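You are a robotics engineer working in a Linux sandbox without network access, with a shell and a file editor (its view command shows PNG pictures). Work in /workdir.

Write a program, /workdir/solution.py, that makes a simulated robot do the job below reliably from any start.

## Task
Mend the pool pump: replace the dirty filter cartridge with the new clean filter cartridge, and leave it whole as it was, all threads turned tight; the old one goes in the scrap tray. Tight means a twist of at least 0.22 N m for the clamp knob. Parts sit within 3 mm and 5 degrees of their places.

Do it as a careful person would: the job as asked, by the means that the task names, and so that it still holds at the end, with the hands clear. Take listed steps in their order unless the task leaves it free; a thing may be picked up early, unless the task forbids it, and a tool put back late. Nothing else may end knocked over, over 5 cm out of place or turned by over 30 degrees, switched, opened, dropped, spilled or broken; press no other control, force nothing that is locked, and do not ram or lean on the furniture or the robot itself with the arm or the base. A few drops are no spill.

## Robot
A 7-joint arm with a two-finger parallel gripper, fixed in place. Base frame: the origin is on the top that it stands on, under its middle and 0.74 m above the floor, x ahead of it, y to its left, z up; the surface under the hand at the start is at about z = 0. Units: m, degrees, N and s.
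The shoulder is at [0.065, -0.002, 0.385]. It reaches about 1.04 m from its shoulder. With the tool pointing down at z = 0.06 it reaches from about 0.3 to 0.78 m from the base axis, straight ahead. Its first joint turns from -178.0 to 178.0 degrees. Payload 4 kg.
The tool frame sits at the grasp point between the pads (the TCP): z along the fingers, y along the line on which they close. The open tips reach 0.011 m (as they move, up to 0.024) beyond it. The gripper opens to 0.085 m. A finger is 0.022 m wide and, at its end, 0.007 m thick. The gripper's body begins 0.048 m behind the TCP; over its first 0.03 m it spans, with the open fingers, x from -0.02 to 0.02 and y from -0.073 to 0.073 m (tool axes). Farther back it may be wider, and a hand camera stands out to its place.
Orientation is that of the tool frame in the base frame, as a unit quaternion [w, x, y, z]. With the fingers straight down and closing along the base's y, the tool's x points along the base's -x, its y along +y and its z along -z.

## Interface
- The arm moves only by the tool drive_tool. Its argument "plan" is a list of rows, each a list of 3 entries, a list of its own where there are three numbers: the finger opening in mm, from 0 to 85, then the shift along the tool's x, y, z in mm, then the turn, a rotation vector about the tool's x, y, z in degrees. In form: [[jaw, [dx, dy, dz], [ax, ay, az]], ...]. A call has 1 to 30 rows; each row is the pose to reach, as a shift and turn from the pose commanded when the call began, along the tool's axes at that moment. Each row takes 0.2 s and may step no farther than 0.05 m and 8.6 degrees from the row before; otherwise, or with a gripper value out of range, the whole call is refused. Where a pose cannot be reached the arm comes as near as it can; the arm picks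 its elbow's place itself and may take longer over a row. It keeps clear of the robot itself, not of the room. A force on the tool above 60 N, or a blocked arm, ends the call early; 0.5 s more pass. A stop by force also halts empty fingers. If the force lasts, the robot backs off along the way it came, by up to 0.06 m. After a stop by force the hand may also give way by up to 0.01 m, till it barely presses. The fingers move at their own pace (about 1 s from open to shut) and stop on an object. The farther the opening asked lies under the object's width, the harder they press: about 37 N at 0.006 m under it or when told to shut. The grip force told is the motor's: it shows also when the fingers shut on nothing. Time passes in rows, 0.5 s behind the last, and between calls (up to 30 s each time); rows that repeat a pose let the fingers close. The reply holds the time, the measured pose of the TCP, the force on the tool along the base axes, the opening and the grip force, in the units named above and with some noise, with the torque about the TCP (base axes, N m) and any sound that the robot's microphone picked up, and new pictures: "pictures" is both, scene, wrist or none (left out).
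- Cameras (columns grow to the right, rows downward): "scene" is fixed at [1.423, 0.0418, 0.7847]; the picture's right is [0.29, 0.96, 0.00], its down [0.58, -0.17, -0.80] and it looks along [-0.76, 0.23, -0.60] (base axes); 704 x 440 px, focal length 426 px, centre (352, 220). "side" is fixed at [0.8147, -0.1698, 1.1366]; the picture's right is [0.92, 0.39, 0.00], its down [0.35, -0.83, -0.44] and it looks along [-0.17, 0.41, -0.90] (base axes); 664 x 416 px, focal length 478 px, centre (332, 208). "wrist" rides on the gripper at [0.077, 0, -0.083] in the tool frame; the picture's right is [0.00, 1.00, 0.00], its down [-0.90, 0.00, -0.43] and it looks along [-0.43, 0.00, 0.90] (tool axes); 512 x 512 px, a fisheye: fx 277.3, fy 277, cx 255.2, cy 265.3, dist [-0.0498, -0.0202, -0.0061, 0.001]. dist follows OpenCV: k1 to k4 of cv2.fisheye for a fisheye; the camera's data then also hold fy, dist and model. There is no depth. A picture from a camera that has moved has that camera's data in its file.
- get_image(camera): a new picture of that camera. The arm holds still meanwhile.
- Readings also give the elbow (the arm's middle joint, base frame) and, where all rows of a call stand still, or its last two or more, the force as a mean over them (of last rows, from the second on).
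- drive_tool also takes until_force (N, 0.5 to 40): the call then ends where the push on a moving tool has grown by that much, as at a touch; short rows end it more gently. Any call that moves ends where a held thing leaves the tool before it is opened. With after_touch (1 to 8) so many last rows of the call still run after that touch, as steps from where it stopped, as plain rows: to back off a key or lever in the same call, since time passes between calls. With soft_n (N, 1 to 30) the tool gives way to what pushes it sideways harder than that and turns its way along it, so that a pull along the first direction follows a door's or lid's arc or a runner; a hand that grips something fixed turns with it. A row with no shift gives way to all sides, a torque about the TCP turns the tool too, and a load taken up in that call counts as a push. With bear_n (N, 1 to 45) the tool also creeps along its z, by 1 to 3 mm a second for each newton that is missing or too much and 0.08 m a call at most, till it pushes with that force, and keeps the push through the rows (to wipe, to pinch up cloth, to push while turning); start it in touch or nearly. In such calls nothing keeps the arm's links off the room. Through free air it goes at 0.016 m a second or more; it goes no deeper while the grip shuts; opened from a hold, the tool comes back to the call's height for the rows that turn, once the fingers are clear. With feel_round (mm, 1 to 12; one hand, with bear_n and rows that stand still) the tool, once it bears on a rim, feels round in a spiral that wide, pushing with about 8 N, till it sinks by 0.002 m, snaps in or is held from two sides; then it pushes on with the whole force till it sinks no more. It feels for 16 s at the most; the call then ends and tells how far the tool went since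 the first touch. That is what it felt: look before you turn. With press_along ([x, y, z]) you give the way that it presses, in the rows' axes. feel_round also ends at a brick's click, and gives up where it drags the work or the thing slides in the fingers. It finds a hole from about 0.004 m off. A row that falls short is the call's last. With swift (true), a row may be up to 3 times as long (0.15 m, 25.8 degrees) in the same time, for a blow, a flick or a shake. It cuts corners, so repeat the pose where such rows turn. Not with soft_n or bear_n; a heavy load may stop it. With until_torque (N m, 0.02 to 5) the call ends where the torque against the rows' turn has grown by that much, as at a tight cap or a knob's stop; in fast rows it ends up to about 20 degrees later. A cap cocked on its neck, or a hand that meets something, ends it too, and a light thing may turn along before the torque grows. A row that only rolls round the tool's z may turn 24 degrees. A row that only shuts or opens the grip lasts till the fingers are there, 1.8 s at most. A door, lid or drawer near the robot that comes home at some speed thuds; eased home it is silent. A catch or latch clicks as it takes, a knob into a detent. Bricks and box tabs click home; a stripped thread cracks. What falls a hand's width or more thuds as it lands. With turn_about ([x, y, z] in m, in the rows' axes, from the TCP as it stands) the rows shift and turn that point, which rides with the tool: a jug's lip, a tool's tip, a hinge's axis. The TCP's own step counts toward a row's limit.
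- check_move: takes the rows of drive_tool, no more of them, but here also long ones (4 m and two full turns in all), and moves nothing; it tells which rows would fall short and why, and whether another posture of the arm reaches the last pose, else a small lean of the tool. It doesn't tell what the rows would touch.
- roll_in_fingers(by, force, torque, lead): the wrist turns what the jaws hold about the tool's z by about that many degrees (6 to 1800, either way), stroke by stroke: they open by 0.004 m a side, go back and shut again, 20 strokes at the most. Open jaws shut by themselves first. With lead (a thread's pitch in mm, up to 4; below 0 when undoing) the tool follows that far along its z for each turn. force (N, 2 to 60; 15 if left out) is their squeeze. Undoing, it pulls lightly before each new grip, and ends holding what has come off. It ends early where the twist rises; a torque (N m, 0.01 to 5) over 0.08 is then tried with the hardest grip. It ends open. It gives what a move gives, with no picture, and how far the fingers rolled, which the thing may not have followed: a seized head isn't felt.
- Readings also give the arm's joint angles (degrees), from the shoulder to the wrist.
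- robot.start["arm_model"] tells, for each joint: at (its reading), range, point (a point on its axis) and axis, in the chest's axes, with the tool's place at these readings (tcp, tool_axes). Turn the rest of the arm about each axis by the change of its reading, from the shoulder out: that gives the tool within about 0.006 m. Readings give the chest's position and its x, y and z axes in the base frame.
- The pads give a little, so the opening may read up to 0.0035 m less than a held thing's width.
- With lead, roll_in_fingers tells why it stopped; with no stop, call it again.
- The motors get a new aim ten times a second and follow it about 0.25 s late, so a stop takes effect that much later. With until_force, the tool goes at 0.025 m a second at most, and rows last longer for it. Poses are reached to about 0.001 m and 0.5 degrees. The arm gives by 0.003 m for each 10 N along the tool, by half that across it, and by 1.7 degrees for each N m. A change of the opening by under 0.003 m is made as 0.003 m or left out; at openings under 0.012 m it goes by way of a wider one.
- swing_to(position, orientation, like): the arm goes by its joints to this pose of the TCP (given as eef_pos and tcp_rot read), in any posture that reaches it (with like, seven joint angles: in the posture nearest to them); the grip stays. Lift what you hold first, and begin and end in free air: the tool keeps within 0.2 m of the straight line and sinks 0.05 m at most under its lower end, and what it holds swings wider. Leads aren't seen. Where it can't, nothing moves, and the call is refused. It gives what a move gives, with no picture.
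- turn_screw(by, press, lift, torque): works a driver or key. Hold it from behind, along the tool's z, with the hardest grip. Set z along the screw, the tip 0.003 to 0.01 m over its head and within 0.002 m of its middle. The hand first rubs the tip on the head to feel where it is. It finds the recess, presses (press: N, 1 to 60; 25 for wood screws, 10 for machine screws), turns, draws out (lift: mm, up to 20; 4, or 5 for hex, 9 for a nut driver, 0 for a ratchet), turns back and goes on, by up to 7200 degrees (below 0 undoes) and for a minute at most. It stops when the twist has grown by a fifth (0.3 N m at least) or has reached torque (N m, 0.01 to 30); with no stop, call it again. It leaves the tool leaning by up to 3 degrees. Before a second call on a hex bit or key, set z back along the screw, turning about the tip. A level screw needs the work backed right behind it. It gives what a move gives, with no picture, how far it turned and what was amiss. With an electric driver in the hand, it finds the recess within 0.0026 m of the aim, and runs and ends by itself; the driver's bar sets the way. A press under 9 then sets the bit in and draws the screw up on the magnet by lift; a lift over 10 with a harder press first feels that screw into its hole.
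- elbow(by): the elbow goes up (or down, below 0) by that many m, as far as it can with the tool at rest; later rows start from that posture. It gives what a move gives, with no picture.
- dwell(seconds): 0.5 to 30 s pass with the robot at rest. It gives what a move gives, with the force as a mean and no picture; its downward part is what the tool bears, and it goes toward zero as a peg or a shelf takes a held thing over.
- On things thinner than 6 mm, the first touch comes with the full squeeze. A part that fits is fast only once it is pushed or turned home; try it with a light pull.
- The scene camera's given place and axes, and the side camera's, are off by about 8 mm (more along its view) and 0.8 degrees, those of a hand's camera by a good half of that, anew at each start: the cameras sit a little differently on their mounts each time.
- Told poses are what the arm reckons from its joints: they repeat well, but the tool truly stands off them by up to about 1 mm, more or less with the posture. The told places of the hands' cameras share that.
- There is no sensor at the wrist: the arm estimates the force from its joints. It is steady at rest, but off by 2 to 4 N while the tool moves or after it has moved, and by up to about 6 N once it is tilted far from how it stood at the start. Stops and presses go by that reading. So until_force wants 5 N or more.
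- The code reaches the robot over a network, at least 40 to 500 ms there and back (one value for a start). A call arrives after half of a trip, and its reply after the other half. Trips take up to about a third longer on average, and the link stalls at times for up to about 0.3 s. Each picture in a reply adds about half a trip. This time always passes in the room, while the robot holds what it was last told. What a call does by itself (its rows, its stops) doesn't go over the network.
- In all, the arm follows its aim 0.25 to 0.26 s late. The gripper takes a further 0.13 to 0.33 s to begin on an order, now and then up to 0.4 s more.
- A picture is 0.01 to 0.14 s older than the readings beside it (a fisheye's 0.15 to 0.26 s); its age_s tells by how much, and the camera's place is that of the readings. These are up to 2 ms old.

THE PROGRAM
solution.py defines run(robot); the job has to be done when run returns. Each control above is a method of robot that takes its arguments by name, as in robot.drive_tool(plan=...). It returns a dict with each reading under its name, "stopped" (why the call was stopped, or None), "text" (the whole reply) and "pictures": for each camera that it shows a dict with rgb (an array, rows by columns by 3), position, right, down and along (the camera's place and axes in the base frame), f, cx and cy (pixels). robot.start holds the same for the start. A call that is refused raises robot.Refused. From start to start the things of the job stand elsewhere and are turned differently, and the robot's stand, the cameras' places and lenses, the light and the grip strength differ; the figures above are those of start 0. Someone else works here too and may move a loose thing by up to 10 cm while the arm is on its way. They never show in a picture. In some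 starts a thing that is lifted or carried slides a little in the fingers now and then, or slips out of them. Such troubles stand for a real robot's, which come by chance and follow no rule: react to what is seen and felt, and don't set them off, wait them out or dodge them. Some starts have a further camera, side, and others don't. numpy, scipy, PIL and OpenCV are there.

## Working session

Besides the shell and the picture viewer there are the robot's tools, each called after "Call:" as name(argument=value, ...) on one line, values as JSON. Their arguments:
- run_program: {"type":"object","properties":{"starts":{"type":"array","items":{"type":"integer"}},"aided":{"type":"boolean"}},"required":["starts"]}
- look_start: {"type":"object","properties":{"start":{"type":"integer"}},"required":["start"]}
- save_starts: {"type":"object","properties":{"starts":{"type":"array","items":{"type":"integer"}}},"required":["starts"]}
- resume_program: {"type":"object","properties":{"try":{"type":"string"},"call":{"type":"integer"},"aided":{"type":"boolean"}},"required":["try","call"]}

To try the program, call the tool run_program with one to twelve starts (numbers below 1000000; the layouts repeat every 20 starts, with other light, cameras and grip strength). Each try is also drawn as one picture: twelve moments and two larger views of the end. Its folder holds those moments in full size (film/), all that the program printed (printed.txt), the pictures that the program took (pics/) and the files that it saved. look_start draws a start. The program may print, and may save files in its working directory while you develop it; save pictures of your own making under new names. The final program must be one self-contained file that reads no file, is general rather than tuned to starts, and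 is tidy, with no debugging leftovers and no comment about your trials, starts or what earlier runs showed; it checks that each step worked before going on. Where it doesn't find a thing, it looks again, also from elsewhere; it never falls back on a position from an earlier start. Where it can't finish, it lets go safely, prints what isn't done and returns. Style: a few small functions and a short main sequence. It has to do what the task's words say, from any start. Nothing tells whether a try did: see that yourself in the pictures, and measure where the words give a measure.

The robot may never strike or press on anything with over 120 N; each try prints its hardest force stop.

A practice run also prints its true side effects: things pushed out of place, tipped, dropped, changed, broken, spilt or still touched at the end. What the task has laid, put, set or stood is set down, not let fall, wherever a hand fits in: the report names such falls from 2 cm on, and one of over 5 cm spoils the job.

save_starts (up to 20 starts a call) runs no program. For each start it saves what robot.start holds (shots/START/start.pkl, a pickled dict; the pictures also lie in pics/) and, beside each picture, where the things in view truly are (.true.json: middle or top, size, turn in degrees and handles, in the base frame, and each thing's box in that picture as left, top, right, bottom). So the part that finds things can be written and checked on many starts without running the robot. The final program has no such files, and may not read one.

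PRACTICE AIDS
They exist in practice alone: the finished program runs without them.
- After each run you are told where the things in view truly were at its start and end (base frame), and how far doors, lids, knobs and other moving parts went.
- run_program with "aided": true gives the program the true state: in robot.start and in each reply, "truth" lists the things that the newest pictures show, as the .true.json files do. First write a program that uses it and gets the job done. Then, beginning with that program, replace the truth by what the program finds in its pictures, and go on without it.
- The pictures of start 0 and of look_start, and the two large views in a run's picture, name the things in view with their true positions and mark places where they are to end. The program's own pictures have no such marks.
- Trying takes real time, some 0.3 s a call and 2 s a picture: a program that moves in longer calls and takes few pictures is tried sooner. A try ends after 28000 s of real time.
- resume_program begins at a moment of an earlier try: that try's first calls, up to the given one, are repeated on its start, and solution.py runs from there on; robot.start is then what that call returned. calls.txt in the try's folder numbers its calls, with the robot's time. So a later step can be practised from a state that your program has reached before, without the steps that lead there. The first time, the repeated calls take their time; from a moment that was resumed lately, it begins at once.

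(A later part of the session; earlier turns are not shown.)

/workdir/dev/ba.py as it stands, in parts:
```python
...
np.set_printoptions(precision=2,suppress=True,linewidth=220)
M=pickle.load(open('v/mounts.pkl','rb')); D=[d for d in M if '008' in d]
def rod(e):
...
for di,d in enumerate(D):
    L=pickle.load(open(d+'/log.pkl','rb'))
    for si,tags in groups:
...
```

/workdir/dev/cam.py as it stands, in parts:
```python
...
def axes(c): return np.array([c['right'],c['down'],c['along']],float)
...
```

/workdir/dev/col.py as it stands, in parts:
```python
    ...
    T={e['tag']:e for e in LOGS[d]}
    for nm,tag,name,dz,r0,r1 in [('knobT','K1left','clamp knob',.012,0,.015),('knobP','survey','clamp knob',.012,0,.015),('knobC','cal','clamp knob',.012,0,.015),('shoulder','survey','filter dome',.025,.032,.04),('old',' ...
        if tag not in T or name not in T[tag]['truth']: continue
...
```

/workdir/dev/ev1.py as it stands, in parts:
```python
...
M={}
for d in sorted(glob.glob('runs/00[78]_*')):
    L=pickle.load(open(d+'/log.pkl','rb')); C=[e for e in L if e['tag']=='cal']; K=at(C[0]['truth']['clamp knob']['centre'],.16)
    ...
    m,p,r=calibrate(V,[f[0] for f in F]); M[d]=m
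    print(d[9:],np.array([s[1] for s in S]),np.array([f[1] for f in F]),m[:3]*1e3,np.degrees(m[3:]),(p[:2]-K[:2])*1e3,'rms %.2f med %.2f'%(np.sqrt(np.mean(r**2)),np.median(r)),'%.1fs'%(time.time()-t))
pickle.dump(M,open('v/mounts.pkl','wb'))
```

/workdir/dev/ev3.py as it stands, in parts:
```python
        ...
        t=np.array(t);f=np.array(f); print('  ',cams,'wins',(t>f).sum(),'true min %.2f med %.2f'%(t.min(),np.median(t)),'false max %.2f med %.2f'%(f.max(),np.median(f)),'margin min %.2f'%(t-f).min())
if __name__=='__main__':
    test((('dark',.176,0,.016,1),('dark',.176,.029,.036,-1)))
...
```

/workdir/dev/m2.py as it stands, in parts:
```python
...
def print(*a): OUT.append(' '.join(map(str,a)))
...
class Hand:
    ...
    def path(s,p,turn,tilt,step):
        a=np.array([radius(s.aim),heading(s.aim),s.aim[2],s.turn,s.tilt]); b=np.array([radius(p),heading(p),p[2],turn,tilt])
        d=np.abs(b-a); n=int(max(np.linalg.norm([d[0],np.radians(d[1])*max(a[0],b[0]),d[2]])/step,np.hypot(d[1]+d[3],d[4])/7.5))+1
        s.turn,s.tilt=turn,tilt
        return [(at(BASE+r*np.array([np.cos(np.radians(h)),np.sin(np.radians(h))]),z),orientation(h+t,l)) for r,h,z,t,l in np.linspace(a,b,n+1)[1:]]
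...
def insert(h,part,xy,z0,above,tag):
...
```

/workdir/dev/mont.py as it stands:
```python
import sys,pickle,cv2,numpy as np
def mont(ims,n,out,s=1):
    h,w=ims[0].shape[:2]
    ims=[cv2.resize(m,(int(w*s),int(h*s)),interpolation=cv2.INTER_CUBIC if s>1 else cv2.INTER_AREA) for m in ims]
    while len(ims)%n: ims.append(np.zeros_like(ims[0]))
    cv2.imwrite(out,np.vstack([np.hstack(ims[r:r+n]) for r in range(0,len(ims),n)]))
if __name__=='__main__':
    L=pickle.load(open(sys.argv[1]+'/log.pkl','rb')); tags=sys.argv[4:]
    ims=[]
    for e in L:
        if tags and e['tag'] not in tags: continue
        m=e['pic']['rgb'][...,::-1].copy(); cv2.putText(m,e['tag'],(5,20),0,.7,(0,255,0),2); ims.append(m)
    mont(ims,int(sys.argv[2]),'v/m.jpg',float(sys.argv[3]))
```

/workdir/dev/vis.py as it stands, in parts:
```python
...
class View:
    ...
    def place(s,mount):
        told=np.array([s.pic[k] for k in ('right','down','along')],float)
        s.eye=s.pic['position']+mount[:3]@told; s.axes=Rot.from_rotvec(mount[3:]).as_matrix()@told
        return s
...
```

```bash
cd /workdir && cat > dev/s1.py <<'E'
"""Replaces the filter cartridge of the pool pump.

Lengths are in metres, angles in degrees and places in the base frame, with the table at z = 0.
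The place of a part is the middle of its foot.
"""
from dataclasses import dataclass, replace

import cv2
import numpy as np
from scipy.optimize import least_squares
from scipy.spatial.transform import Rotation

UP = np.array([0., 0., 1.])
SHOULDER = np.array([.06, 0.])
CAMERA_REACH = .077             # how far the hand camera stands out from the tool's axis
TRAVEL = .312                   # tool height at which a held part clears the pump's rod
SURVEY = .40                    # tool height for a wide view
WOOD = np.array([175, 125, 69])  # the table's colour, which serves as white balance
STROKE = 280.                   # the wrist's roll in one stroke at the knob
THREAD = 6 * 360.               # the knob's way on its thread
TIGHT = .4                      # N m to be read at the knob: the 0.22 asked plus the reading's noise
TRIES = 4


class Setback(Exception):
    """A step has not worked and may be tried again."""


# ---------------------------------------------------------------- what the things look like

FAR, NEAR, ALL = 1, -1, 0


@dataclass(frozen=True)
class Shape:
    name: str
    bands: tuple            # rings that find it: tone, z, inner radius, outer radius, weight
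    rims: tuple = ()        # circles that measure it: z, radius, the half that is seen as an edge
    outward: tuple = ()     # the change of colour across its rims, where that is known
    lobes: float = 0.       # depth of six lobes on the rims
    grip: float = 0.        # height of the grasp point over its foot
    width: float = 0.       # width between the pads
    seat: float = 0.        # height of its foot on the pump
    lead_in: float = 0.     # how far over the seat it may first touch the pump


KNOB = Shape("clamp knob", (("dark", .02, 0, .018, 1), ("dark", .02, .03, .038, -1)),
             ((.0219, .0222, FAR),), outward=(.6, .6, .6), lobes=.0016,
             grip=.024, width=.045, seat=.16, lead_in=.011)
DOME = Shape("filter dome", (("blue", .115, .006, .017, 1), ("blue", .115, .024, .032, -1)),
             ((.115, .0188, FAR), (.115, .0045, ALL), (.087, .0187, NEAR)),
             grip=.116, width=.037, seat=.045, lead_in=.041)
CLEAN = Shape("clean cartridge", (("blue", .095, .015, .025, 1), ("blue", .095, .031, .038, -1), ("blue", .095, 0, .009, -.3)),
              ((.095, .0268, FAR), (.093, .027, NEAR), (.095, .0118, ALL)),
              grip=.096, width=.053, seat=.03, lead_in=.014)
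DIRTY = replace(CLEAN, name="dirty cartridge", grip=.098,
                bands=(("slate", .095, .015, .025, 1), ("slate", .095, .031, .038, -1)))
PUMP = replace(KNOB, name="pump", bands=(("dark", .016, 0, .016, .5), ("dark", .016, .032, .06, -.5),
                                         ("cool", -.04, 0, .042, .7), ("cool", -.04, .06, .09, -.7),
                                         ("wood", -.04, 0, .04, -.5)))
BOWL = Shape("pump's bowl", (("pale", .059, .045, .051, 1), ("pale", .059, .036, .043, -1)),
             ((.058, .0452, ALL), (.0596, .0516, FAR)))
ROD = Shape("pump's rod", (("blue", .16, .008, .017, 1), ("blue", .16, .024, .032, -1), ("blue", .168, 0, .003, -.3)),
            ((.17, .004, FAR),), outward=(-.7, 0, .7))
TRAY = Shape("scrap tray", (("red", .02, 0, .07, 1), ("wood", .02, 0, .07, -1), ("red", .02, .11, .13, -1)))
TRAY_FLOOR = .004
ON_THREAD = .1675               # height of the knob's foot where its thread begins


# ---------------------------------------------------------------- geometry

def at(xy, z):
    return np.array([xy[0], xy[1], z])


def apart(a, b):
    return np.linalg.norm(np.asarray(a)[..., :2] - np.asarray(b)[..., :2], axis=-1)


def radius(p):
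    return apart(p, SHOULDER)


def heading(p):
    return np.degrees(np.arctan2(p[1] - SHOULDER[1], p[0] - SHOULDER[0]))


def towards(angle):
    return np.stack([np.cos(np.radians(angle)), np.sin(np.radians(angle)), 0. * angle], -1)


def polar(r, angle, z):
    return at(SHOULDER, z) + r * towards(angle)


def tool_axes(azimuth, tilt):
    """Fingers down, the camera towards the azimuth, the tips tilted that way."""
    return Rotation.from_euler("ZYX", [azimuth, -tilt, 180], degrees=True).as_matrix()


def tilt_for(p):
    """The least tilt with which the hand reaches a place."""
    return np.degrees(np.arcsin((radius(p) - np.clip(radius(p), .265, .68)) / .31))


def grid(middle, span, step):
    k = np.arange(-int(span / step), int(span / step) + 1) * step
    return middle + np.stack(np.meshgrid(k, k, [0.], indexing="ij"), -1)[:, :, 0]


def ramp(x, zero, one):
    return np.clip((x - zero) / (one - zero), 0, 1)


# ---------------------------------------------------------------- seeing

def tones(rgb):
    """The balanced picture, and for each tone how much every pixel has of it."""
    def ratios(picture):
        r, g, b = np.moveaxis(picture, 2, 0)
        blue, red = (b - r) / (b + r + 10), (r - g) / (r + g + 10)
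        return blue, red, ramp(blue, -.17, -.25) * ramp(red, .29, .24)

    rgb = cv2.GaussianBlur(rgb.astype("f4"), (0, 0), .7)
    table = ratios(rgb)[2] > .9
    if table.mean() > .05:
        rgb = rgb * WOOD / np.median(rgb[table], axis=0)
    rgb = rgb.astype("f4")
    blue, red, wood = ratios(rgb)
    light = rgb.mean(2) / WOOD.mean()
    grey = ramp(blue, -.22, -.14) * ramp(blue, .04, 0)
    cool = ramp(blue, -.02, .02) * ramp(light, .2, .3)
    return {"rgb": rgb / WOOD.mean(), "wood": wood, "red": ramp(red, .32, .4), "blue": ramp(blue, .17, .3),
            "cool": cool, "slate": cool * ramp(blue, .27, .17),
            "dark": grey * ramp(light, .9, .7) * (light > .05), "pale": grey * ramp(light, .55, .75)}


class View:
    """A picture and its camera, corrected by the error of its mount (a shift and a turn)."""

    def __init__(self, picture, mount=np.zeros(6)):
        self.picture = picture
        self.tones = tones(picture["rgb"])
        self.remount(mount)

    def remount(self, mount):
        told = np.array([self.picture[axis] for axis in ("right", "down", "along")], float)
        self.eye = self.picture["position"] + mount[:3] @ told
        self.axes = Rotation.from_rotvec(mount[3:]).as_matrix() @ told
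        return self

    def rays(self, points):
        return (points - self.eye) @ self.axes.T

    def onto(self, rays, z):
        way = rays @ self.axes
        return self.eye + way * ((z - self.eye[2]) / way[:, 2:])

    def pixels(self, points):
        c, q = self.picture, self.rays(points)
        off = np.hypot(q[..., 0], q[..., 1]) + 1e-9
        t = np.minimum(np.arctan2(off, q[..., 2]), 1.4)
        k = (t * np.polyval([*c["dist"][::-1], 1], t * t) if "dist" in c else np.tan(t)) / off
        return c["cx"] + c["f"] * k * q[..., 0], c["cy"] + c.get("fy", c["f"]) * k * q[..., 1]

    def sample(self, tone, points):
        u, v = self.pixels(points)
        return cv2.remap(self.tones[tone].astype("f4"), u.astype("f4"), v.astype("f4"), cv2.INTER_LINEAR)

    def ring_mean(self, tone, places, inner, outer):
        r = apart(grid(0, outer, places[1, 0, 0] - places[0, 0, 0]), (0, 0))
        ring = ((r >= inner) & (r <= outer)).astype("f4")
        return cv2.filter2D(self.sample(tone, places), -1, ring / ring.sum(), borderType=cv2.BORDER_REPLICATE)

    def likeness(self, shape, places):
        return sum(weight * self.ring_mean(tone, places + z * UP, inner, outer)
                   for tone, z, inner, outer, weight in shape.bands)


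def rim_radius(shape, r, angle, phase):
    return r + shape.lobes * np.cos(np.radians(6 * (angle - phase)))


def edges(view, shape, pose, reach):
    """For each rim, the rays to the edges near it; and the number of edges sought. A pose is x, y, z, phase."""
    found, sought = [], 0
    angle = np.arange(0., 360, 5)
    out = towards(angle)
    for z, r, half in shape.rims:
        rim = pose[:3] + z * UP + out * rim_radius(shape, r, angle, pose[3])[:, None]
        seen = half * np.sum(out * (rim - view.eye), axis=1) >= 0
        if seen.any():
            lines = rim[seen, None] + np.maximum(np.arange(-reach, reach, .0002), -r)[:, None] * out[seen, None]
            colour = view.sample("rgb", lines)
            change = colour[:, 6:] - colour[:, :-6]
            change = change @ shape.outward if shape.outward else np.linalg.norm(change, axis=2)
            row, best = np.arange(seen.sum()), cv2.GaussianBlur(change, (7, 1), 0).argmax(1)
            clear = (change[row, best] > .04) & (best > 0) & (best < change.shape[1] - 1)
            found.append((view.rays(lines[row, best + 3][clear]), z, r))
            sought += len(row)
    return found, sought


def misfit(view, shape, found, pose):
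    """How many millimetres each edge lies outside its rim."""
    gaps = []
    for rays, z, r in found:
        x, y, _ = (view.onto(rays, pose[2] + z) - pose[:3]).T
        gaps.append(np.hypot(x, y) - rim_radius(shape, r, np.degrees(np.arctan2(y, x)), pose[3]))
    return np.concatenate(gaps) * 1000


def solve(errors, start, scale=.3):
    return least_squares(errors, start, loss="cauchy", f_scale=scale, x_scale="jac", max_nfev=40).x


def refine(view, shape, pose, free):
    """The pose moved, in its free entries, onto the edges; and the share of the rims that agree with it."""
    moves = np.eye(4)[list(free)]
    for reach in (.005, .003, .002):
        found, sought = edges(view, shape, pose, reach)
        if sum(len(rays) for rays, _, _ in found) < 10:
            return pose, 0.
        pose = pose + solve(lambda x: misfit(view, shape, found, pose + x @ moves), np.zeros(len(moves)), reach * 150) @ moves
    return pose, np.sum(np.abs(misfit(view, shape, found, pose)) < .7) / sought


def fit(view, shape, starts, free):
    phases, free = ((0, 20, 40), (*free, 3)) if shape.lobes else ((0,), free)
    return max((refine(view, shape, np.append(start, phase), free) for start in starts for phase in phases),
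               key=lambda result: result[1])


def candidates(views, shape, near, span, step=.002):
    """The likeliest places of a thing that stands as high as `near`, the best first."""
    places = grid(near, span + .04, step)
    score = np.mean([np.maximum(view.likeness(shape, places), 0) for view in views], axis=0)
    score[(apart(places, near) > span) | (radius(places) < .16) | (radius(places) > .86)] = 0
    for _ in range(3):
        best = np.unravel_index(score.argmax(), score.shape)
        if score[best] > .35:
            yield places[best]
        score[apart(places, places[best]) < .04] = 0


def locate(view, shape, near, span):
    """The measured place of a thing that stands about as high as `near`, or None."""
    for place in candidates([view], shape, near, span):
        if not shape.rims:
            return place
        pose, share = fit(view, shape, [place], (0, 1))
        if share > .6:
            return pose[:3]
    return None
E
cat > dev/ev4.py <<'E'
import sys,pickle,glob,time; sys.path.insert(0,'dev')
from s1 import *
np.set_printoptions(precision=1,suppress=True,linewidth=220)
def calibrate(views,poses):
    z=poses[0][2]; x=np.concatenate([np.zeros(6),np.mean(poses,0)[:2],[poses[0][3]]])
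    pose=lambda x: np.array([x[6],x[7],z,x[8]])
    for reach,scale in ((.004,2),(.003,.5),(.002,.3)):
        found=[edges(v,KNOB,p,reach)[0] for v,p in zip(views,poses)]
        cost=lambda x: np.concatenate([misfit(v.remount(x[:6]),KNOB,f,pose(x)) for v,f in zip(views,found)]+[x[:6]/.02])
        x=solve(cost,x,scale); poses=[pose(x)]*len(views); r=cost(x)
    return x[:6],poses[0],r
D=sorted(glob.glob('runs/00[78]_*')); LOGS={d:pickle.load(open(d+'/log.pkl','rb')) for d in D}
LOGS['runs/007_start2']=LOGS['runs/007_start2'][:[e['tag'] for e in LOGS['runs/007_start2']].index('D2hover')]
LOGS['runs/007_start6']=LOGS['runs/007_start6'][:[e['tag'] for e in LOGS['runs/007_start6']].index('Nhover')]
if __name__=='__main__':
  M={};OFF={}; M0=pickle.load(open('v/mounts.pkl','rb'))
  for d in D:
    C=[e for e in LOGS[d] if e['tag']=='cal']; K=at(C[0]['truth']['clamp knob']['centre'],.16)
    t=time.time(); V=[View(e['pic']) for e in C]; S=[next(candidates([v],PUMP,K,.03)) for v in V]; F=[fit(v,KNOB,[s],(0,1)) for v,s in zip(V,S)]; Z=[fit(v,KNOB,[s],(0,1,2)) for v,s in zip(V,S)]
    m,p,r=calibrate(V,[f[0] for f in F]); M[d]=m; OFF[d]=p[:3]-K
    print(d[9:],np.array([apart(s,f[0]) for s,f in zip(S,F)])*1e3,np.array([f[1] for f in Z])*10,m[:3]*1e3,np.degrees(m[3:]),(p[:2]-K[:2])*1e3,np.array([refine(v,KNOB,p,(3,))[1] for v in V])*10,'rms %.2f'%(np.sqrt(np.mean(r**2))),'%.1fs'%(time.time()-t))
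  pickle.dump((M,OFF),open('v/mounts2.pkl','wb'))
E
python dev/ev4.py
```

```text
start0 [2.9 1.5 2.6 2.8 1.8] [10.   9.7  9.7 10.  10. ] [-2.  -3.1 -1.3] [-0.2 -0.9  0. ] [-0.5 -1.1] [10.   9.9  9.7  9.7 10. ] rms 0.17 0.5s
start10 [1.9 3.3 3.4 2.  2.2] [ 9.9  9.9  9.4  9.9 10. ] [-0.9  1.1  4.3] [-0.3  0.3  0.1] [0.6 0.8] [ 9.9  9.9  9.3  9.9 10. ] rms 0.19 0.5s
start13 [4.2 1.9 2.1 2.3 5.9] [10.   9.9  9.7  9.7  9.3] [ 2.3 -4.5 -4. ] [ 0.9  0.4 -0.6] [-1.9  0.4] [10.   9.7  9.7  9.6  9.3] rms 0.26 0.4s
start18 [3.  2.4 2.2 3.  1.4] [ 9.9  9.7  9.6 10.  10. ] [-0.1 -1.9  3. ] [ 0.1 -0.2  0. ] [-0.7  0.3] [ 9.4  9.6  3.1 10.  10. ] rms 0.37 0.4s
start2 [2.  1.6 2.5 2.1 2.7] [ 9.4  9.9  9.6  9.7 10. ] [-3.2  3.6 -3.6] [ 0.2 -0.1 -0. ] [ 1.5 -0.4] [ 9.4  9.9  9.4  9.7 10. ] rms 0.20 0.4s
start6 [3.2 3.7 1.7 1.2 2.4] [ 9.6 10.   9.6  9.6  3.9] [  0.4   4.9 -12. ] [-0.1 -0.1  0.1] [-0. -2.] [ 9.6 10.   9.6  9.6  9.3] rms 0.21 0.5s
start1 [2.  0.9 2.1 2.1 5.3] [ 9.6  9.9  9.7  9.6 10. ] [ 1.7 -4.4 -8.3] [ 0.4  0.2 -0.2] [ 0.2 -0.5] [ 9.4  9.9  9.7  9.3 10. ] rms 0.17 0.4s
start11 [1.9 1.7 1.9 1.1 5.9] [ 9.6  9.6  9.7  9.9 10. ] [ -3.   -0.9 -11. ] [-0.1 -0.4  0.6] [ 0.3 -1.5] [ 9.3  9.4  9.7  9.9 10. ] rms 0.21 0.4s
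start12 [2.8 2.5 2.7 2.8 1.3] [ 9.7  9.6  9.7  9.7 10. ] [-3.  -1.9 -1.4] [ 0.3 -0.1 -0.1] [ 0.2 -0.5] [ 9.4  9.2  9.6  9.7 10. ] rms 0.23 0.3s
start15 [2.  2.9 1.8 1.4 2.1] [10.   9.9  9.4  9.4  3.1] [-2.6 -0.8 -7.2] [ 0.5 -0.4 -0.7] [ 1. -0.] [10.   9.9  3.5  9.4  9.5] rms 0.44 0.4s
start16 [2.7 4.5 2.7 2.7 4.1] [10.   9.9 10.   9.7  9.3] [-4.8  2.1  2.3] [ 0.  -1.2  0.7] [1.4 0. ] [10.  10.  10.   9.7  9.1] rms 0.21 0.4s
start17 [2.7 2.8 2.2 4.5 0.8] [ 9.6  9.6  9.4  9.9 10. ] [1.3 0.3 1.5] [-0.3  0.2 -0.3] [-0.4  0.7] [ 9.4  9.7  8.8  9.9 10. ] rms 0.28 0.4s
start19 [3.1 3.  3.5 1.7 0.9] [ 9.3  9.2  9.7  9.4 10. ] [-0.7 -2.9 -3.9] [-0.1 -0.3 -0.4] [-0.4 -0.5] [ 9.3  9.3  9.7  9.3 10. ] rms 0.18 0.4s
start3 [2.2 1.7 2.6 2.9 0.6] [ 9.9  9.6  9.4 10.  10. ] [ 5.  -1.  -1.3] [-0.3  0.2 -0. ] [0.3 0.4] [ 9.7  9.4  9.4 10.  10. ] rms 0.15 0.4s
start4 [1.7 2.9 2.3 2.  0.8] [10.   9.9  9.6  9.9 10. ] [-3.   4.6  2.5] [-0.9 -1.2  0.8] [-1.6  1.3] [10.   9.9  6.1  9.9 10. ] rms 0.35 0.4s
start5 [1.5 3.9 1.9 2.1 3.8] [ 9.9  9.9  9.6  9.9 10. ] [-3.9 -1.4  4.8] [-0.1 -0.  -0.4] [-0.8  1.3] [ 9.7  9.9  9.6  9.9 10. ] rms 0.25 0.4s
start8 [1.7 2.2 1.2 1.4 3.5] [ 9.6  9.7  9.7  9.7 10. ] [-0.8  2.9 -5.1] [-0.2 -0.6 -0. ] [ 0.  -1.4] [ 9.6  9.7  3.1  9.7 10. ] rms 0.36 0.5s
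start9 [4.5 2.6 3.8 1.6 4.3] [10.   9.9  9.6  3.3  9.8] [ 2.  -1.5  5.1] [ 0.8 -0.4  0.1] [-0.  -0.9] [10.   9.9  9.6  9.7  9.8] rms 0.20 0.5s
```

```bash
cd /workdir && python - <<'E'
import sys; sys.path.insert(0,'dev')
from ev4 import *
from mont import mont
M,OFF=pickle.load(open('v/mounts2.pkl','rb')); ims=[]
for d,i in [('runs/007_start18',2),('runs/008_start15',2),('runs/008_start8',2),('runs/008_start4',2),('runs/008_start9',3),('runs/007_start6',4)]:
    e=[e for e in LOGS[d] if e['tag']=='cal'][i]; v=View(e['pic'],M[d]); K=at(e['truth']['clamp knob']['centre'],.16)+OFF[d]
    p,s=fit(v,KNOB,[K],()); print(s,p[3]); c=np.array(v.pixels(K+.022*UP)).astype(int); h=70;S=4
    im=cv2.resize((255*(e['pic']['rgb'][c[1]-h:c[1]+h,c[0]-h:c[0]+h,::-1]/255.)**.6).astype('u1'),None,fx=S,fy=S,interpolation=cv2.INTER_CUBIC)
    for rays,z,r in edges(v,KNOB,p,.003)[0]:
        for u in np.array(v.pixels(v.onto(rays,.18))).T: cv2.circle(im,tuple(((u-c+h+.5)*S).astype(int)),2,(0,255,0),-1)
    ims.append(im)
mont(ims,3,'v/m.jpg',.8)
E
```

```text
0.3888888888888889 53.51095510766584
0.3472222222222222 -0.128343849896842
0.3472222222222222 -22.98143360438201
0.625 47.35181340842134
0.9722222222222222 0.1420405467457737
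0.9285714285714286 -0.14548686449425288
```

View /workdir/v/m.jpg

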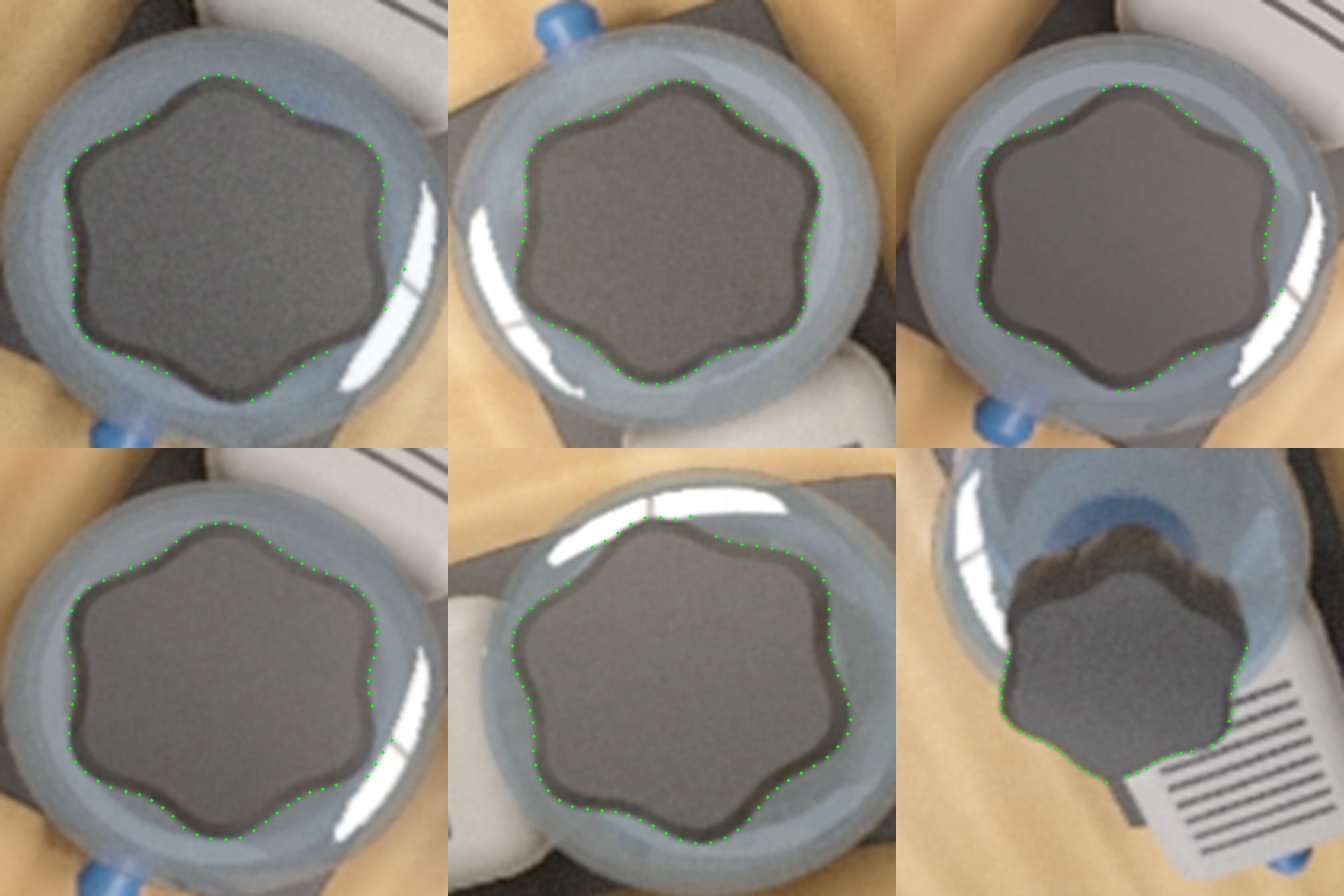

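```bash
cd /workdir && cat > dev/ev5.py <<'E'
import sys; sys.path.insert(0,'dev')
from ev4 import *
M,OFF=pickle.load(open('v/mounts2.pkl','rb'))
NAME={KNOB:'clamp knob',PUMP:'clamp knob',DOME:'filter dome',CLEAN:'clean filter cartridge',DIRTY:'dirty filter cartridge',TRAY:'scrap tray'}
def truth(sh,e):
    if sh in (BOWL,ROD):
        t=e['truth'].get('pool pump')
        if not t: return None
        y=np.radians(t['yaw']); return at(np.array(t['centre'][:2])-.0535*np.array([np.cos(y),np.sin(y)]),0)
    t=e['truth'].get(NAME[sh]); return t and at(t['centre'],t['foot_top_z'][0])
def ev(sh,tag):
    E=[];Q=[];S=[];Z=[];ZQ=[];F=[];FQ=[]
    for d in M:
        C=[e for e in LOGS[d] if e['tag']==tag]
        if not C: continue
        e=C[0] if tag=='cal' else C[-1]; P=truth(sh,e)
        if P is None: continue
        P=P+OFF[d]; v=View(e['pic'],M[d]); G=grid(P,.3,.002); sc=v.likeness(sh,G); r=apart(G,P)
        i=np.unravel_index((sc-9*(r>.03)).argmax(),r.shape); S.append(sc[i]); j=np.unravel_index((sc-9*((r<.04)|(r>.25))).argmax(),r.shape); F.append(sc[j])
        if sh.rims:
            q,f=fit(v,sh,[G[i]],(0,1)); z,zf=fit(v,sh,[q[:3]],(0,1,2)); Z.append((z[2]-P[2])*1e3); ZQ.append(zf); FQ.append(fit(v,sh,[G[j]],(0,1))[1])
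        else: q,f=G[i],1; Z.append(0); ZQ.append(0); FQ.append(0)
        E.append(((q[:3]-P)@e['R']*1e3)[:2]); Q.append(f)
    E=np.array(E); print('%-8s %-16s n%d'%(tag,sh.name,len(E)),'mean',E.mean(0),'sd',E.std(0),'max',np.abs(E).max(0),'share %.2f %.2f'%(min(Q),np.median(Q)),'score %.2f %.2f'%(min(S),np.median(S)),'false %.2f share %.2f'%(max(F),max(FQ)),'| z %.1f sd %.1f max %.1f sh %.2f'%(np.mean(Z),np.std(Z),np.abs(Z).max(),min(ZQ)))
if __name__=='__main__':
    for sh,tags in [(PUMP,'survey cal'),(KNOB,'D1l2 Nlook K1left K2hover K2at K2grip'),(DOME,'D1hover D1at D1grip K2look D1left D2hover D2at D2grip D2left'),(CLEAN,'survey Nhover Nat Ngrip Nleft D2look'),(DIRTY,'Ohover Oat Ogrip Oleft'),(BOWL,'Nlook D2look'),(ROD,'K2look D2left'),(TRAY,'survey Olow Oleft')]:
        for t in tags.split(): ev(sh,t)
E
time python dev/ev5.py
```

```text
survey   pump             n18 mean [-0. -0.] sd [0.6 1. ] max [1.5 3. ] share 0.79 0.98 score 0.62 0.71 false 0.43 share 0.42 | z 2.4 sd 0.9 max 4.4 sh 0.88
cal      pump             n18 mean [-0. -0.] sd [0.1 0. ] max [0.1 0. ] share 0.93 0.97 score 0.67 0.73 false 0.30 share 0.36 | z 0.8 sd 0.6 max 1.7 sh 0.93
D1l2     clamp knob       n18 mean [0.4 0.8] sd [1.1 2. ] max [3.3 5.5] share 0.87 0.95 score 0.73 1.00 false 0.83 share 0.59 | z 0.8 sd 2.6 max 8.2 sh 0.90
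Nlook    clamp knob       n16 mean [-0.1  0.3] sd [1.1 2.2] max [2.  5.1] share 0.77 0.95 score 0.99 1.00 false 0.85 share 0.47 | z 0.7 sd 3.1 max 5.5 sh 0.74
K1left   clamp knob       n18 mean [0.3 0.1] sd [0.5 0.6] max [1.3 1.2] share 1.00 1.00 score 1.00 1.00 false 0.88 share 0.38 | z -0.0 sd 0.7 max 1.4 sh 1.00
K2hover  clamp knob       n15 mean [0.3 0. ] sd [0.5 0.5] max [0.9 1.2] share 1.00 1.00 score 1.00 1.00 false 0.79 share 0.53 | z 0.0 sd 0.7 max 1.5 sh 1.00
K2at     clamp knob       n15 mean [-0.3 -0. ] sd [0.6 0.6] max [1.2 1. ] share 0.95 1.00 score 1.00 1.00 false 0.81 share 0.00 | z -0.1 sd 0.6 max 1.5 sh 0.95
K2grip   clamp knob       n15 mean [-0.4  0.1] sd [0.6 0.5] max [1.2 0.8] share 0.79 0.86 score 0.94 0.97 false 0.82 share 0.30 | z -0.4 sd 0.8 max 2.0 sh 0.79
D1hover  filter dome      n18 mean [-0.7  0.1] sd [0.5 0.3] max [1.5 0.9] share 0.60 0.69 score 0.88 0.90 false 1.00 share 0.40 | z -1.9 sd 0.6 max 2.8 sh 0.65
D1at     filter dome      n18 mean [ 0.7 -0. ] sd [2.6 1.2] max [7.6 4. ] share 0.26 0.60 score 0.75 0.80 false 0.77 share 0.44 | z -1.3 sd 2.9 max 8.1 sh 0.32
D1grip   filter dome      n18 mean [ 4.3 -0.4] sd [2.4 2.4] max [7.5 3.8] share 0.26 0.34 score 0.70 0.81 false 0.74 share 0.41 | z 0.5 sd 5.3 max 12.8 sh 0.27
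K2look   filter dome      n15 mean [-0.4  0.6] sd [0.5 0.7] max [1.7 2.4] share 0.58 0.67 score 0.99 1.00 false 0.21 share 0.42 | z -2.3 sd 1.9 max 6.6 sh 0.60
D1left   filter dome      n18 mean [-0.3 -0. ] sd [0.5 0.4] max [1.2 0.7] share 0.95 0.98 score 0.99 0.99 false 0.79 share 0.46 | z 0.4 sd 0.8 max 2.1 sh 0.97
D2hover  filter dome      n15 mean [-0.4 -0. ] sd [0.6 0.4] max [1.5 0.8] share 0.96 0.98 score 0.99 1.00 false 0.81 share 0.31 | z 0.5 sd 0.6 max 1.3 sh 0.97
D2at     filter dome      n15 mean [ 0.2 -0.3] sd [2.5 1.2] max [7.9 4.1] share 0.12 0.91 score 0.85 0.94 false 0.31 share 0.34 | z -0.3 sd 2.9 max 8.2 sh 0.13
D2grip   filter dome      n15 mean [ 4.5 -0.6] sd [4. 2.] max [9.1 5.1] share 0.17 0.34 score 0.71 0.93 false 0.74 share 0.33 | z 5.0 sd 3.8 max 11.5 sh 0.23
D2left   filter dome      n15 mean [-0.9  0.1] sd [0.6 0.5] max [1.9 1.1] share 0.53 0.69 score 0.86 0.88 false 0.21 share 0.44 | z -2.1 sd 0.8 max 3.6 sh 0.64
survey   clean cartridge  n18 mean [-0.9 -0.6] sd [3.4 3. ] max [12.  10.5] share 0.12 0.46 score 0.10 0.65 false 0.13 share 0.29 | z -9.9 sd 6.2 max 19.3 sh 0.11
Nhover   clean cartridge  n16 mean [-0.4 -0.1] sd [0.5 0.3] max [1.2 0.5] share 0.88 0.95 score 0.50 0.84 false 0.28 share 0.35 | z -0.1 sd 0.7 max 1.6 sh 0.86
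Nat      clean cartridge  n16 mean [-0.8 -0.1] sd [0.6 0.4] max [1.9 0.9] share 0.72 0.93 score 0.52 0.72 false 0.22 share 0.40 | z 0.2 sd 0.9 max 1.8 sh 0.85
Ngrip    clean cartridge  n16 mean [-0.8 -0. ] sd [0.7 0.4] max [2.4 0.9] share 0.69 0.90 score 0.51 0.75 false 0.26 share 0.42 | z -0.2 sd 0.7 max 1.7 sh 0.84
Nleft    clean cartridge  n16 mean [-0.2  0.2] sd [0.5 0.6] max [1.2 1.6] share 0.78 0.84 score 0.61 0.68 false 0.33 share 0.24 | z -0.3 sd 0.8 max 2.0 sh 0.77
D2look   clean cartridge  n15 mean [-0.1 -0.1] sd [0.8 0.9] max [1.8 1.9] share 0.74 1.00 score 0.88 0.90 false 0.29 share 0.13 | z 1.0 sd 0.9 max 3.0 sh 0.77
Ohover   dirty cartridge  n18 mean [-0.5 -0. ] sd [0.4 0.4] max [1.1 1.1] share 0.78 0.82 score 0.87 0.92 false 0.40 share 0.26 | z -0.2 sd 1.0 max 2.2 sh 0.76
Oat      dirty cartridge  n18 mean [-0.9  0. ] sd [0.4 0.6] max [1.7 1.3] share 0.73 0.79 score 0.79 0.91 false 0.64 share 0.39 | z 0.6 sd 0.7 max 1.6 sh 0.75
Ogrip    dirty cartridge  n18 mean [-0.8 -0.1] sd [0.5 0.6] max [1.6 1.6] share 0.64 0.79 score 0.62 0.88 false 0.64 share 0.39 | z 0.1 sd 0.9 max 1.5 sh 0.71
Oleft    dirty cartridge  n17 mean [-0.4  0. ] sd [0.8 0.6] max [1.4 1.2] share 0.83 0.89 score 1.00 1.00 false 0.50 share 0.33 | z 0.2 sd 0.9 max 2.2 sh 0.83
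Nlook    pump's bowl      n16 mean [-0.2 -0.3] sd [0.9 1.2] max [2.5 2.8] share 0.67 0.94 score 0.66 0.93 false 0.36 share 0.23 | z 0.1 sd 0.9 max 2.9 sh 0.67
D2look   pump's bowl      n15 mean [-0.2 -0.2] sd [1.2 1.2] max [3.4 3.1] share 0.74 0.90 score 0.64 0.72 false 0.37 share 0.19 | z 0.8 sd 0.7 max 2.0 sh 0.75
K2look   pump's rod       n15 mean [-0.1  0.1] sd [0.5 0.5] max [1.5 1.1] share 0.91 1.00 score 1.00 1.00 false 0.21 share 0.00 | z 14.8 sd 4.8 max 22.2 sh 1.00
D2left   pump's rod       n15 mean [-0.2 -0.1] sd [0.7 0.5] max [1.4 1.2] share 0.38 1.00 score 0.87 0.91 false 0.20 share 0.57 | z -3.2 sd 2.9 max 8.6 sh 1.00
survey   scrap tray       n13 mean [-6.6 -1.8] sd [1.4 3.7] max [8.7 8.6] share 1.00 1.00 score 1.00 1.00 false 0.81 share 0.00 | z 0.0 sd 0.0 max 0.0 sh 0.00
Olow     scrap tray       n17 mean [12.   0.1] sd [3.8 8.5] max [14.5 16.8] share 1.00 1.00 score 0.29 0.41 false 0.34 share 0.00 | z 0.0 sd 0.0 max 0.0 sh 0.00
Oleft    scrap tray       n17 mean [ 2.4 -3. ] sd [8.6 8.2] max [12.6 16.3] share 1.00 1.00 score 0.38 0.48 false 0.27 share 0.00 | z 0.0 sd 0.0 max 0.0 sh 0.00
real	0m44.330s
user	0m43.083s
sys	0m1.288s
```

```bash
cd /workdir && python - <<'E'
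s=open('dev/s1.py').read()
s=s.replace('''    angle = np.arange(0., 360, 5)
    out = towards(angle)
    for z, r, half in shape.rims:
''','''    for z, r, half in shape.rims:
        angle = np.linspace(0, 360, max(24, int(r * 3500)), endpoint=False)
        out = towards(angle)
''')
s=s.replace('''(("blue", .115, .006, .017, 1), ("blue", .115, .024, .032, -1)),''','''(("blue", .115, .006, .019, .8), ("blue", .09, .006, .019, .4), ("blue", .103, .026, .034, -1)),''')
s=s.replace('''    cool = ramp(blue, -.02, .02) * ramp(light, .2, .3)
''','''    cool = ramp(blue, -.02, .02) * ramp(light, .15, .25)
''').replace('"blue": ramp(blue, .17, .3),','"blue": cool * ramp(blue, .17, .3),')
open('dev/s1.py','w').write(s)
E
cat > dev/ev6.py <<'E'
import sys; sys.path.insert(0,'dev')
from ev5 import *
for sh,tags in [(KNOB,'Nlook K2hover'),(DOME,'D1hover D1at D1grip K2look D1left D2hover D2at D2grip D2left Nlook'),(CLEAN,'survey Nhover Nat Ngrip Nleft D2look'),(DIRTY,'Ohover Oleft'),(BOWL,'Nlook D2look'),(ROD,'K2look')]:
    for t in tags.split(): ev(sh,t)
print('in hand')
for sh,g,tags in [(KNOB,'K2grip','K2near K2touch'),(KNOB,'koff','K1low K1touch'),(DOME,'D1grip','D1low D1touch'),(DOME,'D2grip','D2near D2touch'),(CLEAN,'Ngrip','Nnear Ntouch'),(DIRTY,'Ogrip','Olow Otouch')]:
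    R={t:[] for t in [g]+tags.split()}
    for d in M:
        T={e['tag']:e for e in LOGS[d]}
        if g not in T or tags.split()[-1] not in T: continue
        e=T[g]; P=truth(sh,e); q,f=fit(View(e['pic'],M[d]),sh,[at(e['p'],P[2])],(0,1)); hold=e['R'].T@(q[:3]-e['p']); R[g].append((hold[0]*1e3,hold[1]*1e3,f)); z0=P[2]-e['p'][2]
        for t in tags.split():
            e=T[t]; p=e['p']+e['R']@hold; q,f=fit(View(e['pic'],M[d]),sh,[p-s*UP for s in (0,.005,.01,.015)],(2,)); P=truth(sh,e)
            if P is not None: R[t].append(((q[2]-P[2])*1e3,(q[2]-p[2])*1e3,f))
    for t,r in R.items(): r=np.array(r); print(sh.name,t,r[:,0],'\n      ',r[:,1],'share %.2f'%r[:,2].min())
print('scene')
import json
for sh,z in ((PUMP,.16),(CLEAN,0),(TRAY,0)):
    out=[]
    for i in range(20):
        s=pickle.load(open(f'shots/{i}/start.pkl','rb')); T={}
        for f in glob.glob(f'shots/{i}/pics/*.true.json'): T.update({t['name']:t for t in json.load(open(f))['things']})
        P=T['scrap dish']['top'] if sh is TRAY else T[NAME[sh]]['centre']; t=time.time()
        c=list(candidates([View(s['pictures']['scene'])],sh,at(SHOULDER,z),.86,.004)); out.append('/'.join('%.0f'%(apart(x,P)*1e3) for x in c))
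    print(sh.name,out,time.time()-t)
E
time python dev/ev6.py
```

```text
Nlook    clamp knob       n16 mean [-0.1  0.3] sd [1.1 2.2] max [1.9 5. ] share 0.79 0.95 score 0.99 1.00 false 0.85 share 0.47 | z 0.9 sd 2.9 max 5.5 sh 0.83
K2hover  clamp knob       n15 mean [0.3 0. ] sd [0.5 0.5] max [0.9 1.2] share 1.00 1.00 score 1.00 1.00 false 0.79 share 0.55 | z 0.1 sd 0.7 max 1.4 sh 1.00
D1hover  filter dome      n18 mean [-0.7  0.1] sd [0.5 0.3] max [1.5 0.8] share 0.67 0.80 score 1.00 1.05 false 0.77 share 0.53 | z -1.9 sd 0.6 max 2.9 sh 0.79
D1at     filter dome      n18 mean [-1.1 -0. ] sd [0.7 0.4] max [2.4 0.8] share 0.53 0.63 score 0.84 0.90 false 0.48 share 0.47 | z -2.4 sd 0.5 max 3.1 sh 0.71
D1grip   filter dome      n18 mean [-1.4 -0.1] sd [0.8 0.4] max [2.8 0.9] share 0.45 0.55 score 0.73 0.86 false 0.50 share 0.45 | z -2.7 sd 0.4 max 3.7 sh 0.69
K2look   filter dome      n15 mean [-0.4  0.6] sd [0.7 0.7] max [2.2 2.4] share 0.71 0.78 score 1.16 1.18 false 0.21 share 0.30 | z -1.1 sd 2.2 max 5.4 sh 0.62
D1left   filter dome      n18 mean [-0.3 -0. ] sd [0.5 0.4] max [1.2 0.7] share 0.96 0.98 score 0.99 1.02 false 0.45 share 0.34 | z 0.3 sd 0.8 max 2.0 sh 0.94
D2hover  filter dome      n15 mean [-0.4 -0. ] sd [0.6 0.4] max [1.5 0.8] share 0.94 0.98 score 0.99 1.02 false 0.63 share 0.34 | z 0.4 sd 0.5 max 1.1 sh 0.94
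D2at     filter dome      n15 mean [-0.6 -0.1] sd [0.7 0.5] max [1.7 0.9] share 0.78 0.97 score 0.81 0.93 false 0.20 share 0.33 | z 0.8 sd 0.7 max 2.4 sh 0.92
D2grip   filter dome      n15 mean [-0.5  0. ] sd [0.6 0.5] max [1.6 0.8] share 0.70 0.87 score 0.69 0.88 false 0.51 share 0.34 | z 0.7 sd 0.6 max 1.5 sh 0.79
D2left   filter dome      n15 mean [-0.6  0.2] sd [0.7 0.4] max [1.8 1. ] share 0.57 0.79 score 1.01 1.05 false 0.21 share 0.36 | z -2.0 sd 0.8 max 3.6 sh 0.74
Nlook    filter dome      n16 mean [ 3.4 -6.3] sd [ 7.7 12.6] max [25.7 32.4] share 0.09 0.85 score 0.00 1.07 false 0.79 share 0.30 | z 1.0 sd 13.2 max 50.0 sh 0.12
survey   clean cartridge  n18 mean [-0.1  0.3] sd [2.3 2.2] max [5.  5.4] share 0.22 0.51 score 0.29 0.84 false 0.13 share 0.23 | z -8.4 sd 5.6 max 13.1 sh 0.19
Nhover   clean cartridge  n16 mean [-0.3 -0.1] sd [0.5 0.3] max [1.1 0.5] share 0.84 0.96 score 0.78 1.00 false 0.24 share 0.34 | z -0.0 sd 0.7 max 1.3 sh 0.81
Nat      clean cartridge  n16 mean [-0.6 -0.1] sd [0.8 0.4] max [2.  0.8] share 0.70 0.92 score 0.82 0.99 false 0.21 share 0.40 | z 0.2 sd 0.8 max 1.6 sh 0.79
Ngrip    clean cartridge  n16 mean [-0.6  0. ] sd [0.8 0.4] max [2.5 1. ] share 0.68 0.88 score 0.81 0.95 false 0.21 share 0.35 | z 1.2 sd 1.7 max 4.1 sh 0.55
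Nleft    clean cartridge  n16 mean [-0.2  0.2] sd [0.5 0.6] max [1.1 1.6] share 0.76 0.82 score 0.77 0.81 false 0.33 share 0.28 | z -0.1 sd 0.9 max 2.1 sh 0.76
D2look   clean cartridge  n15 mean [-0.1 -0.1] sd [0.8 0.9] max [1.9 1.9] share 0.75 1.00 score 0.90 0.91 false 0.29 share 0.19 | z 1.4 sd 1.0 max 3.4 sh 0.82
Ohover   dirty cartridge  n18 mean [-0.4  0. ] sd [0.4 0.4] max [1.1 1. ] share 0.68 0.77 score 0.87 0.92 false 0.40 share 0.29 | z 0.0 sd 0.9 max 1.9 sh 0.70
Oleft    dirty cartridge  n17 mean [-0.4  0. ] sd [0.8 0.6] max [1.3 1.1] share 0.76 0.86 score 1.00 1.00 false 0.50 share 0.29 | z 0.3 sd 0.8 max 2.2 sh 0.75
Nlook    pump's bowl      n16 mean [-0.2 -0.3] sd [0.9 1.2] max [2.5 2.8] share 0.68 0.93 score 0.66 0.93 false 0.36 share 0.25 | z 0.4 sd 0.5 max 1.4 sh 0.68
D2look   pump's bowl      n15 mean [-0.2 -0.2] sd [1.2 1.1] max [3.5 3.1] share 0.79 0.90 score 0.64 0.72 false 0.37 share 0.18 | z 0.8 sd 0.6 max 1.9 sh 0.76
K2look   pump's rod       n15 mean [-0.   0.1] sd [0.5 0.5] max [1.5 1.2] share 0.93 1.00 score 1.00 1.00 false 0.20 share 0.00 | z 14.2 sd 4.4 max 20.8 sh 1.00
in hand
clamp knob K2grip [-1.8 -0.5  0.3 -1.2 -0.2 -0.9 -0.7  0.8  0.  -0.7 -0.6  0.  -0.2 -1.2 -1.6] 
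       [ 0.2  1.1 -1.4 -0.9  0.8  1.3  1.3  1.3 -0.8  0.2  0.  -0.  -1.   0.6 -0.2] share 0.82
clamp knob K2near [ 0.3 -0.1  0.2  0.1 -0.  -0.2  0.  -0.1  0.4  0.4  0.4  0.1  0.1  0.4  0.8] 
       [-0.1 -0.2  0.2  0.4  0.3  0.5 -0.3 -0.3  0.3  0.3  0.6  0.6  0.2  0.3  1.4] share 0.59
clamp knob K2touch [-0.7  0.2  0.8  0.5  0.6  0.8 -0.1 -0.5  1.   0.4  0.1  0.6  0.9  0.3  0.4] 
       [-0.3 -0.1  0.5  0.3  0.4  0.7 -0.6  0.1  0.8  0.3  0.2  0.2  0.9 -0.1  1. ] share 0.57
clamp knob koff [ 1.8 -3.1  1.6  0.1 -0.7  1.8  0.6 -2.2 -1.8 -2.8 -2.  -0.1 -0.1 -1.   0.9  1.4 -1.1 -0.1] 
       [-0.3 -0.6  0.3 -0.6  0.7 -0.8 -0.4 -0.5 -0.1 -0.6 -0.   0.4 -0.5  0.8 -0.5 -0.1 -0.8 -0.2] share 0.63
clamp knob K1low [ 2.4 -0.8  0.5  1.2 -1.8  2.7  0.4 -0.  -1.5 -1.2 -0.6  0.1  1.6  0.6  1.2  1.2 -0.7  1.4] 
       [ 1.5 -0.3  0.4  1.2 -1.7  2.1 -0.5  0.2 -1.5 -0.2 -0.7 -0.3  1.5 -0.3  1.2  1.4 -1.2  1.8] share 0.30
clamp knob K1touch [ 1.7 -0.6  1.6  1.6 -1.8  2.   0.3 -0.7 -1.1 -1.3 -2.6 -0.2  1.2 -0.2  0.6  1.2 -0.9  1.2] 
       [ 1.1  0.2  1.1  1.7 -1.5  2.4 -0.8 -0.2 -1.1 -0.7 -2.4 -0.4  1.  -1.   1.2  1.3 -0.9  1.6] share 0.33
filter dome D1grip [-3.1  0.5 -0.6 -0.7  1.2 -3.8 -2.  -0.6 -3.  -0.6  0.2 -0.5 -2.5 -0.8 -3.8 -3.4 -2.8 -1.8] 
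       [ 1.2  0.6 -1.1 -0.4 -0.1 -0.1  0.3  1.6  0.6  1.7  1.3 -0.6  0.4 -0.2  0.3 -0.9  0.9  0.1] share 0.42
filter dome D1low [-0.7 -0.2  1.  -0.   0.9  0.5 -1.8  0.8 -1.4 -0.1  0.   0.5 -1.3  0.4 -2.2 -1.4 -1.   0.2] 
       [-1.4 -6.8 -5.  -0.  -0.  -0.4 -2.   0.6 -1.5  0.3 -0.5  0.3 -1.3  0.9 -2.1 -1.3 -0.8 -9.3] share 0.64
filter dome D1touch [-1.5  0.1  0.3  0.3  0.3 -0.9 -1.5  0.5 -1.6 -0.1 -0.3 -0.  -1.8 -0.3 -1.8 -1.2 -1.5 -0.4] 
       [-1.4 -6.4 -5.3  0.1  0.  -1.  -1.5  0.5 -1.9 -0.  -0.5 -0.1 -1.6 -0.3 -2.  -1.3 -1.4 -9.8] share 0.61
filter dome D2grip [-0.9 -0.3 -0.3 -2.   0.2 -1.2 -1.3  1.4  0.4 -0.3 -0.6 -1.6 -0.8 -2.  -1.2] 
       [ 1.2  1.  -1.6 -0.   0.5  1.4  0.9  0.7 -1.   0.8 -0.4 -0.2 -0.1  0.5  0.1] share 0.69
filter dome D2near [ 0.7  0.5  0.1 -0.3  0.1 -1.1  0.3  1.1  0.6  0.   0.2  0.5 -0.2 -0.3  2.1] 
       [  1.    0.3  -0.   -0.1   0.1  -1.    0.4   1.    0.3   0.    0.2   0.1  -0.3   0.4 -15.2] share 0.48
filter dome D2touch [ 0.2  0.2 -0.5 -0.1  0.2 -0.8  0.2  1.   0.2 -0.6 -0.  -0.3 -0.4 -0.4  4.9] 
       [  0.2   0.3  -0.6  -0.4   0.1  -0.7   0.1   0.9  -0.2  -0.8   0.1  -0.4  -0.4  -0.1 -12. ] share 0.48
clean cartridge Ngrip [-39.2 -35.2  -1.3  -1.9   0.9 -19.1  -0.1  -0.2   1.4 -23.  -30.9 -31.1  -0.4 -21.7 -26.1  -2.4] 
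       [ 1.6  0.5 -1.1 -0.1 -1.2  0.7  0.6  0.9  0.5 -0.7  0.4 -0.3  0.5 -0.6  0.7  0.5] share 0.66
clean cartridge Nnear [ 0.9  0.5 -0.3  0.  -0.7 -0.7  0.1 -0.1  0.  -0.2 -0.1 -1.   0.5 -0.1  1.6  0.2] 
       [ 0.4  0.6 -0.9  0.1 -0.1 -0.5  0.6  0.1  0.5 -0.  -0.4 -1.1  0.1 -0.1  1.2  0.1] share 0.49
clean cartridge Ntouch [-0.1  1.5 -0.2  0.  -0.1 -1.   0.2  0.4  0.6 -0.1 -0.1 -0.7  0.4 -0.4  0.7 -0.4] 
       [-0.   1.7 -0.4 -0.2 -0.  -0.9  0.4 -0.   0.4  0.2 -0.3 -0.7  0.3 -0.4  0.5 -4.8] share 0.57
dirty cartridge Ogrip [ -2.4   0.2 -34.9  -2.2   4.9 -36.6  -0.1   3.2 -35.4 -34.   -0.8   2.7  -0.7  -1.5  -1.1  -1.4 -36. ] 
       [ 0.9  0.8 -1.5 -0.4 -0.8 -0.   1.1  1.1  1.   0.6 -0.5  0.1 -0.1  1.1 -0.8  1.  -0. ] share 0.62
dirty cartridge Olow [-0.8  1.   1.1 -0.6  0.6  1.6  0.3  0.5  1.4  1.1 -1.2  0.4 -0.2  0.6 -0.5 -0.2  0.1] 
       [-0.1  0.5  0.6  0.   0.5  1.6  0.4  1.   1.1  1.6 -0.8  0.2  0.5  0.4 -1.   1.   0.7] share 0.29
dirty cartridge Otouch [-1.2  0.6  0.1 -0.8 -0.1  2.7 -0.   0.7  1.1  1.5 -0.7 -0.4 -0.5  0.  -0.6  0.2 -0.1] 
       [-1.3  0.6  0.2 -0.6  0.2  2.7 -0.1  0.6  1.   1.3 -0.7 -0.7 -0.4 -0.2 -1.3  0.3 -0.1] share 0.28
scene
pump ['14/138/1112', '6/93/302', '6/107/288', '13/232/656', '1/125/314', '12/120/360', '29/95/797', '33/619/658', '38/87/1082', '21/96/1333', '27/880/91', '10/276/126', '11/214/143', '9/122/767', '15/296/96', '11/1280/1366', '13/250/882', '22/597/844', '11/118/274', '24/143/344'] 0.12765121459960938
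clean cartridge ['11/385', '3', '7', '16/331', '9/173', '9', '30', '13/337', '31', '18', '22', '10/311', '14/288', '13', '14', '21', '26', '20', '6/361', '25'] 0.09968376159667969
scrap tray ['21/35/53', '6/44/36', '4/36/40', '24/24/26', '9/32/50', '17/25/37', '20/50/28', '60/20/76', '33/74/9', '14/52/53', '34/16/58', '9/46/38', '22/21/59', '12/40/34', '12/50/50', '8/33/35', '13/48/52', '23/36/45', '12/40/49', '28/22/67'] 0.10648536682128906
real	0m57.018s
user	0m54.704s
sys	0m2.305s
```

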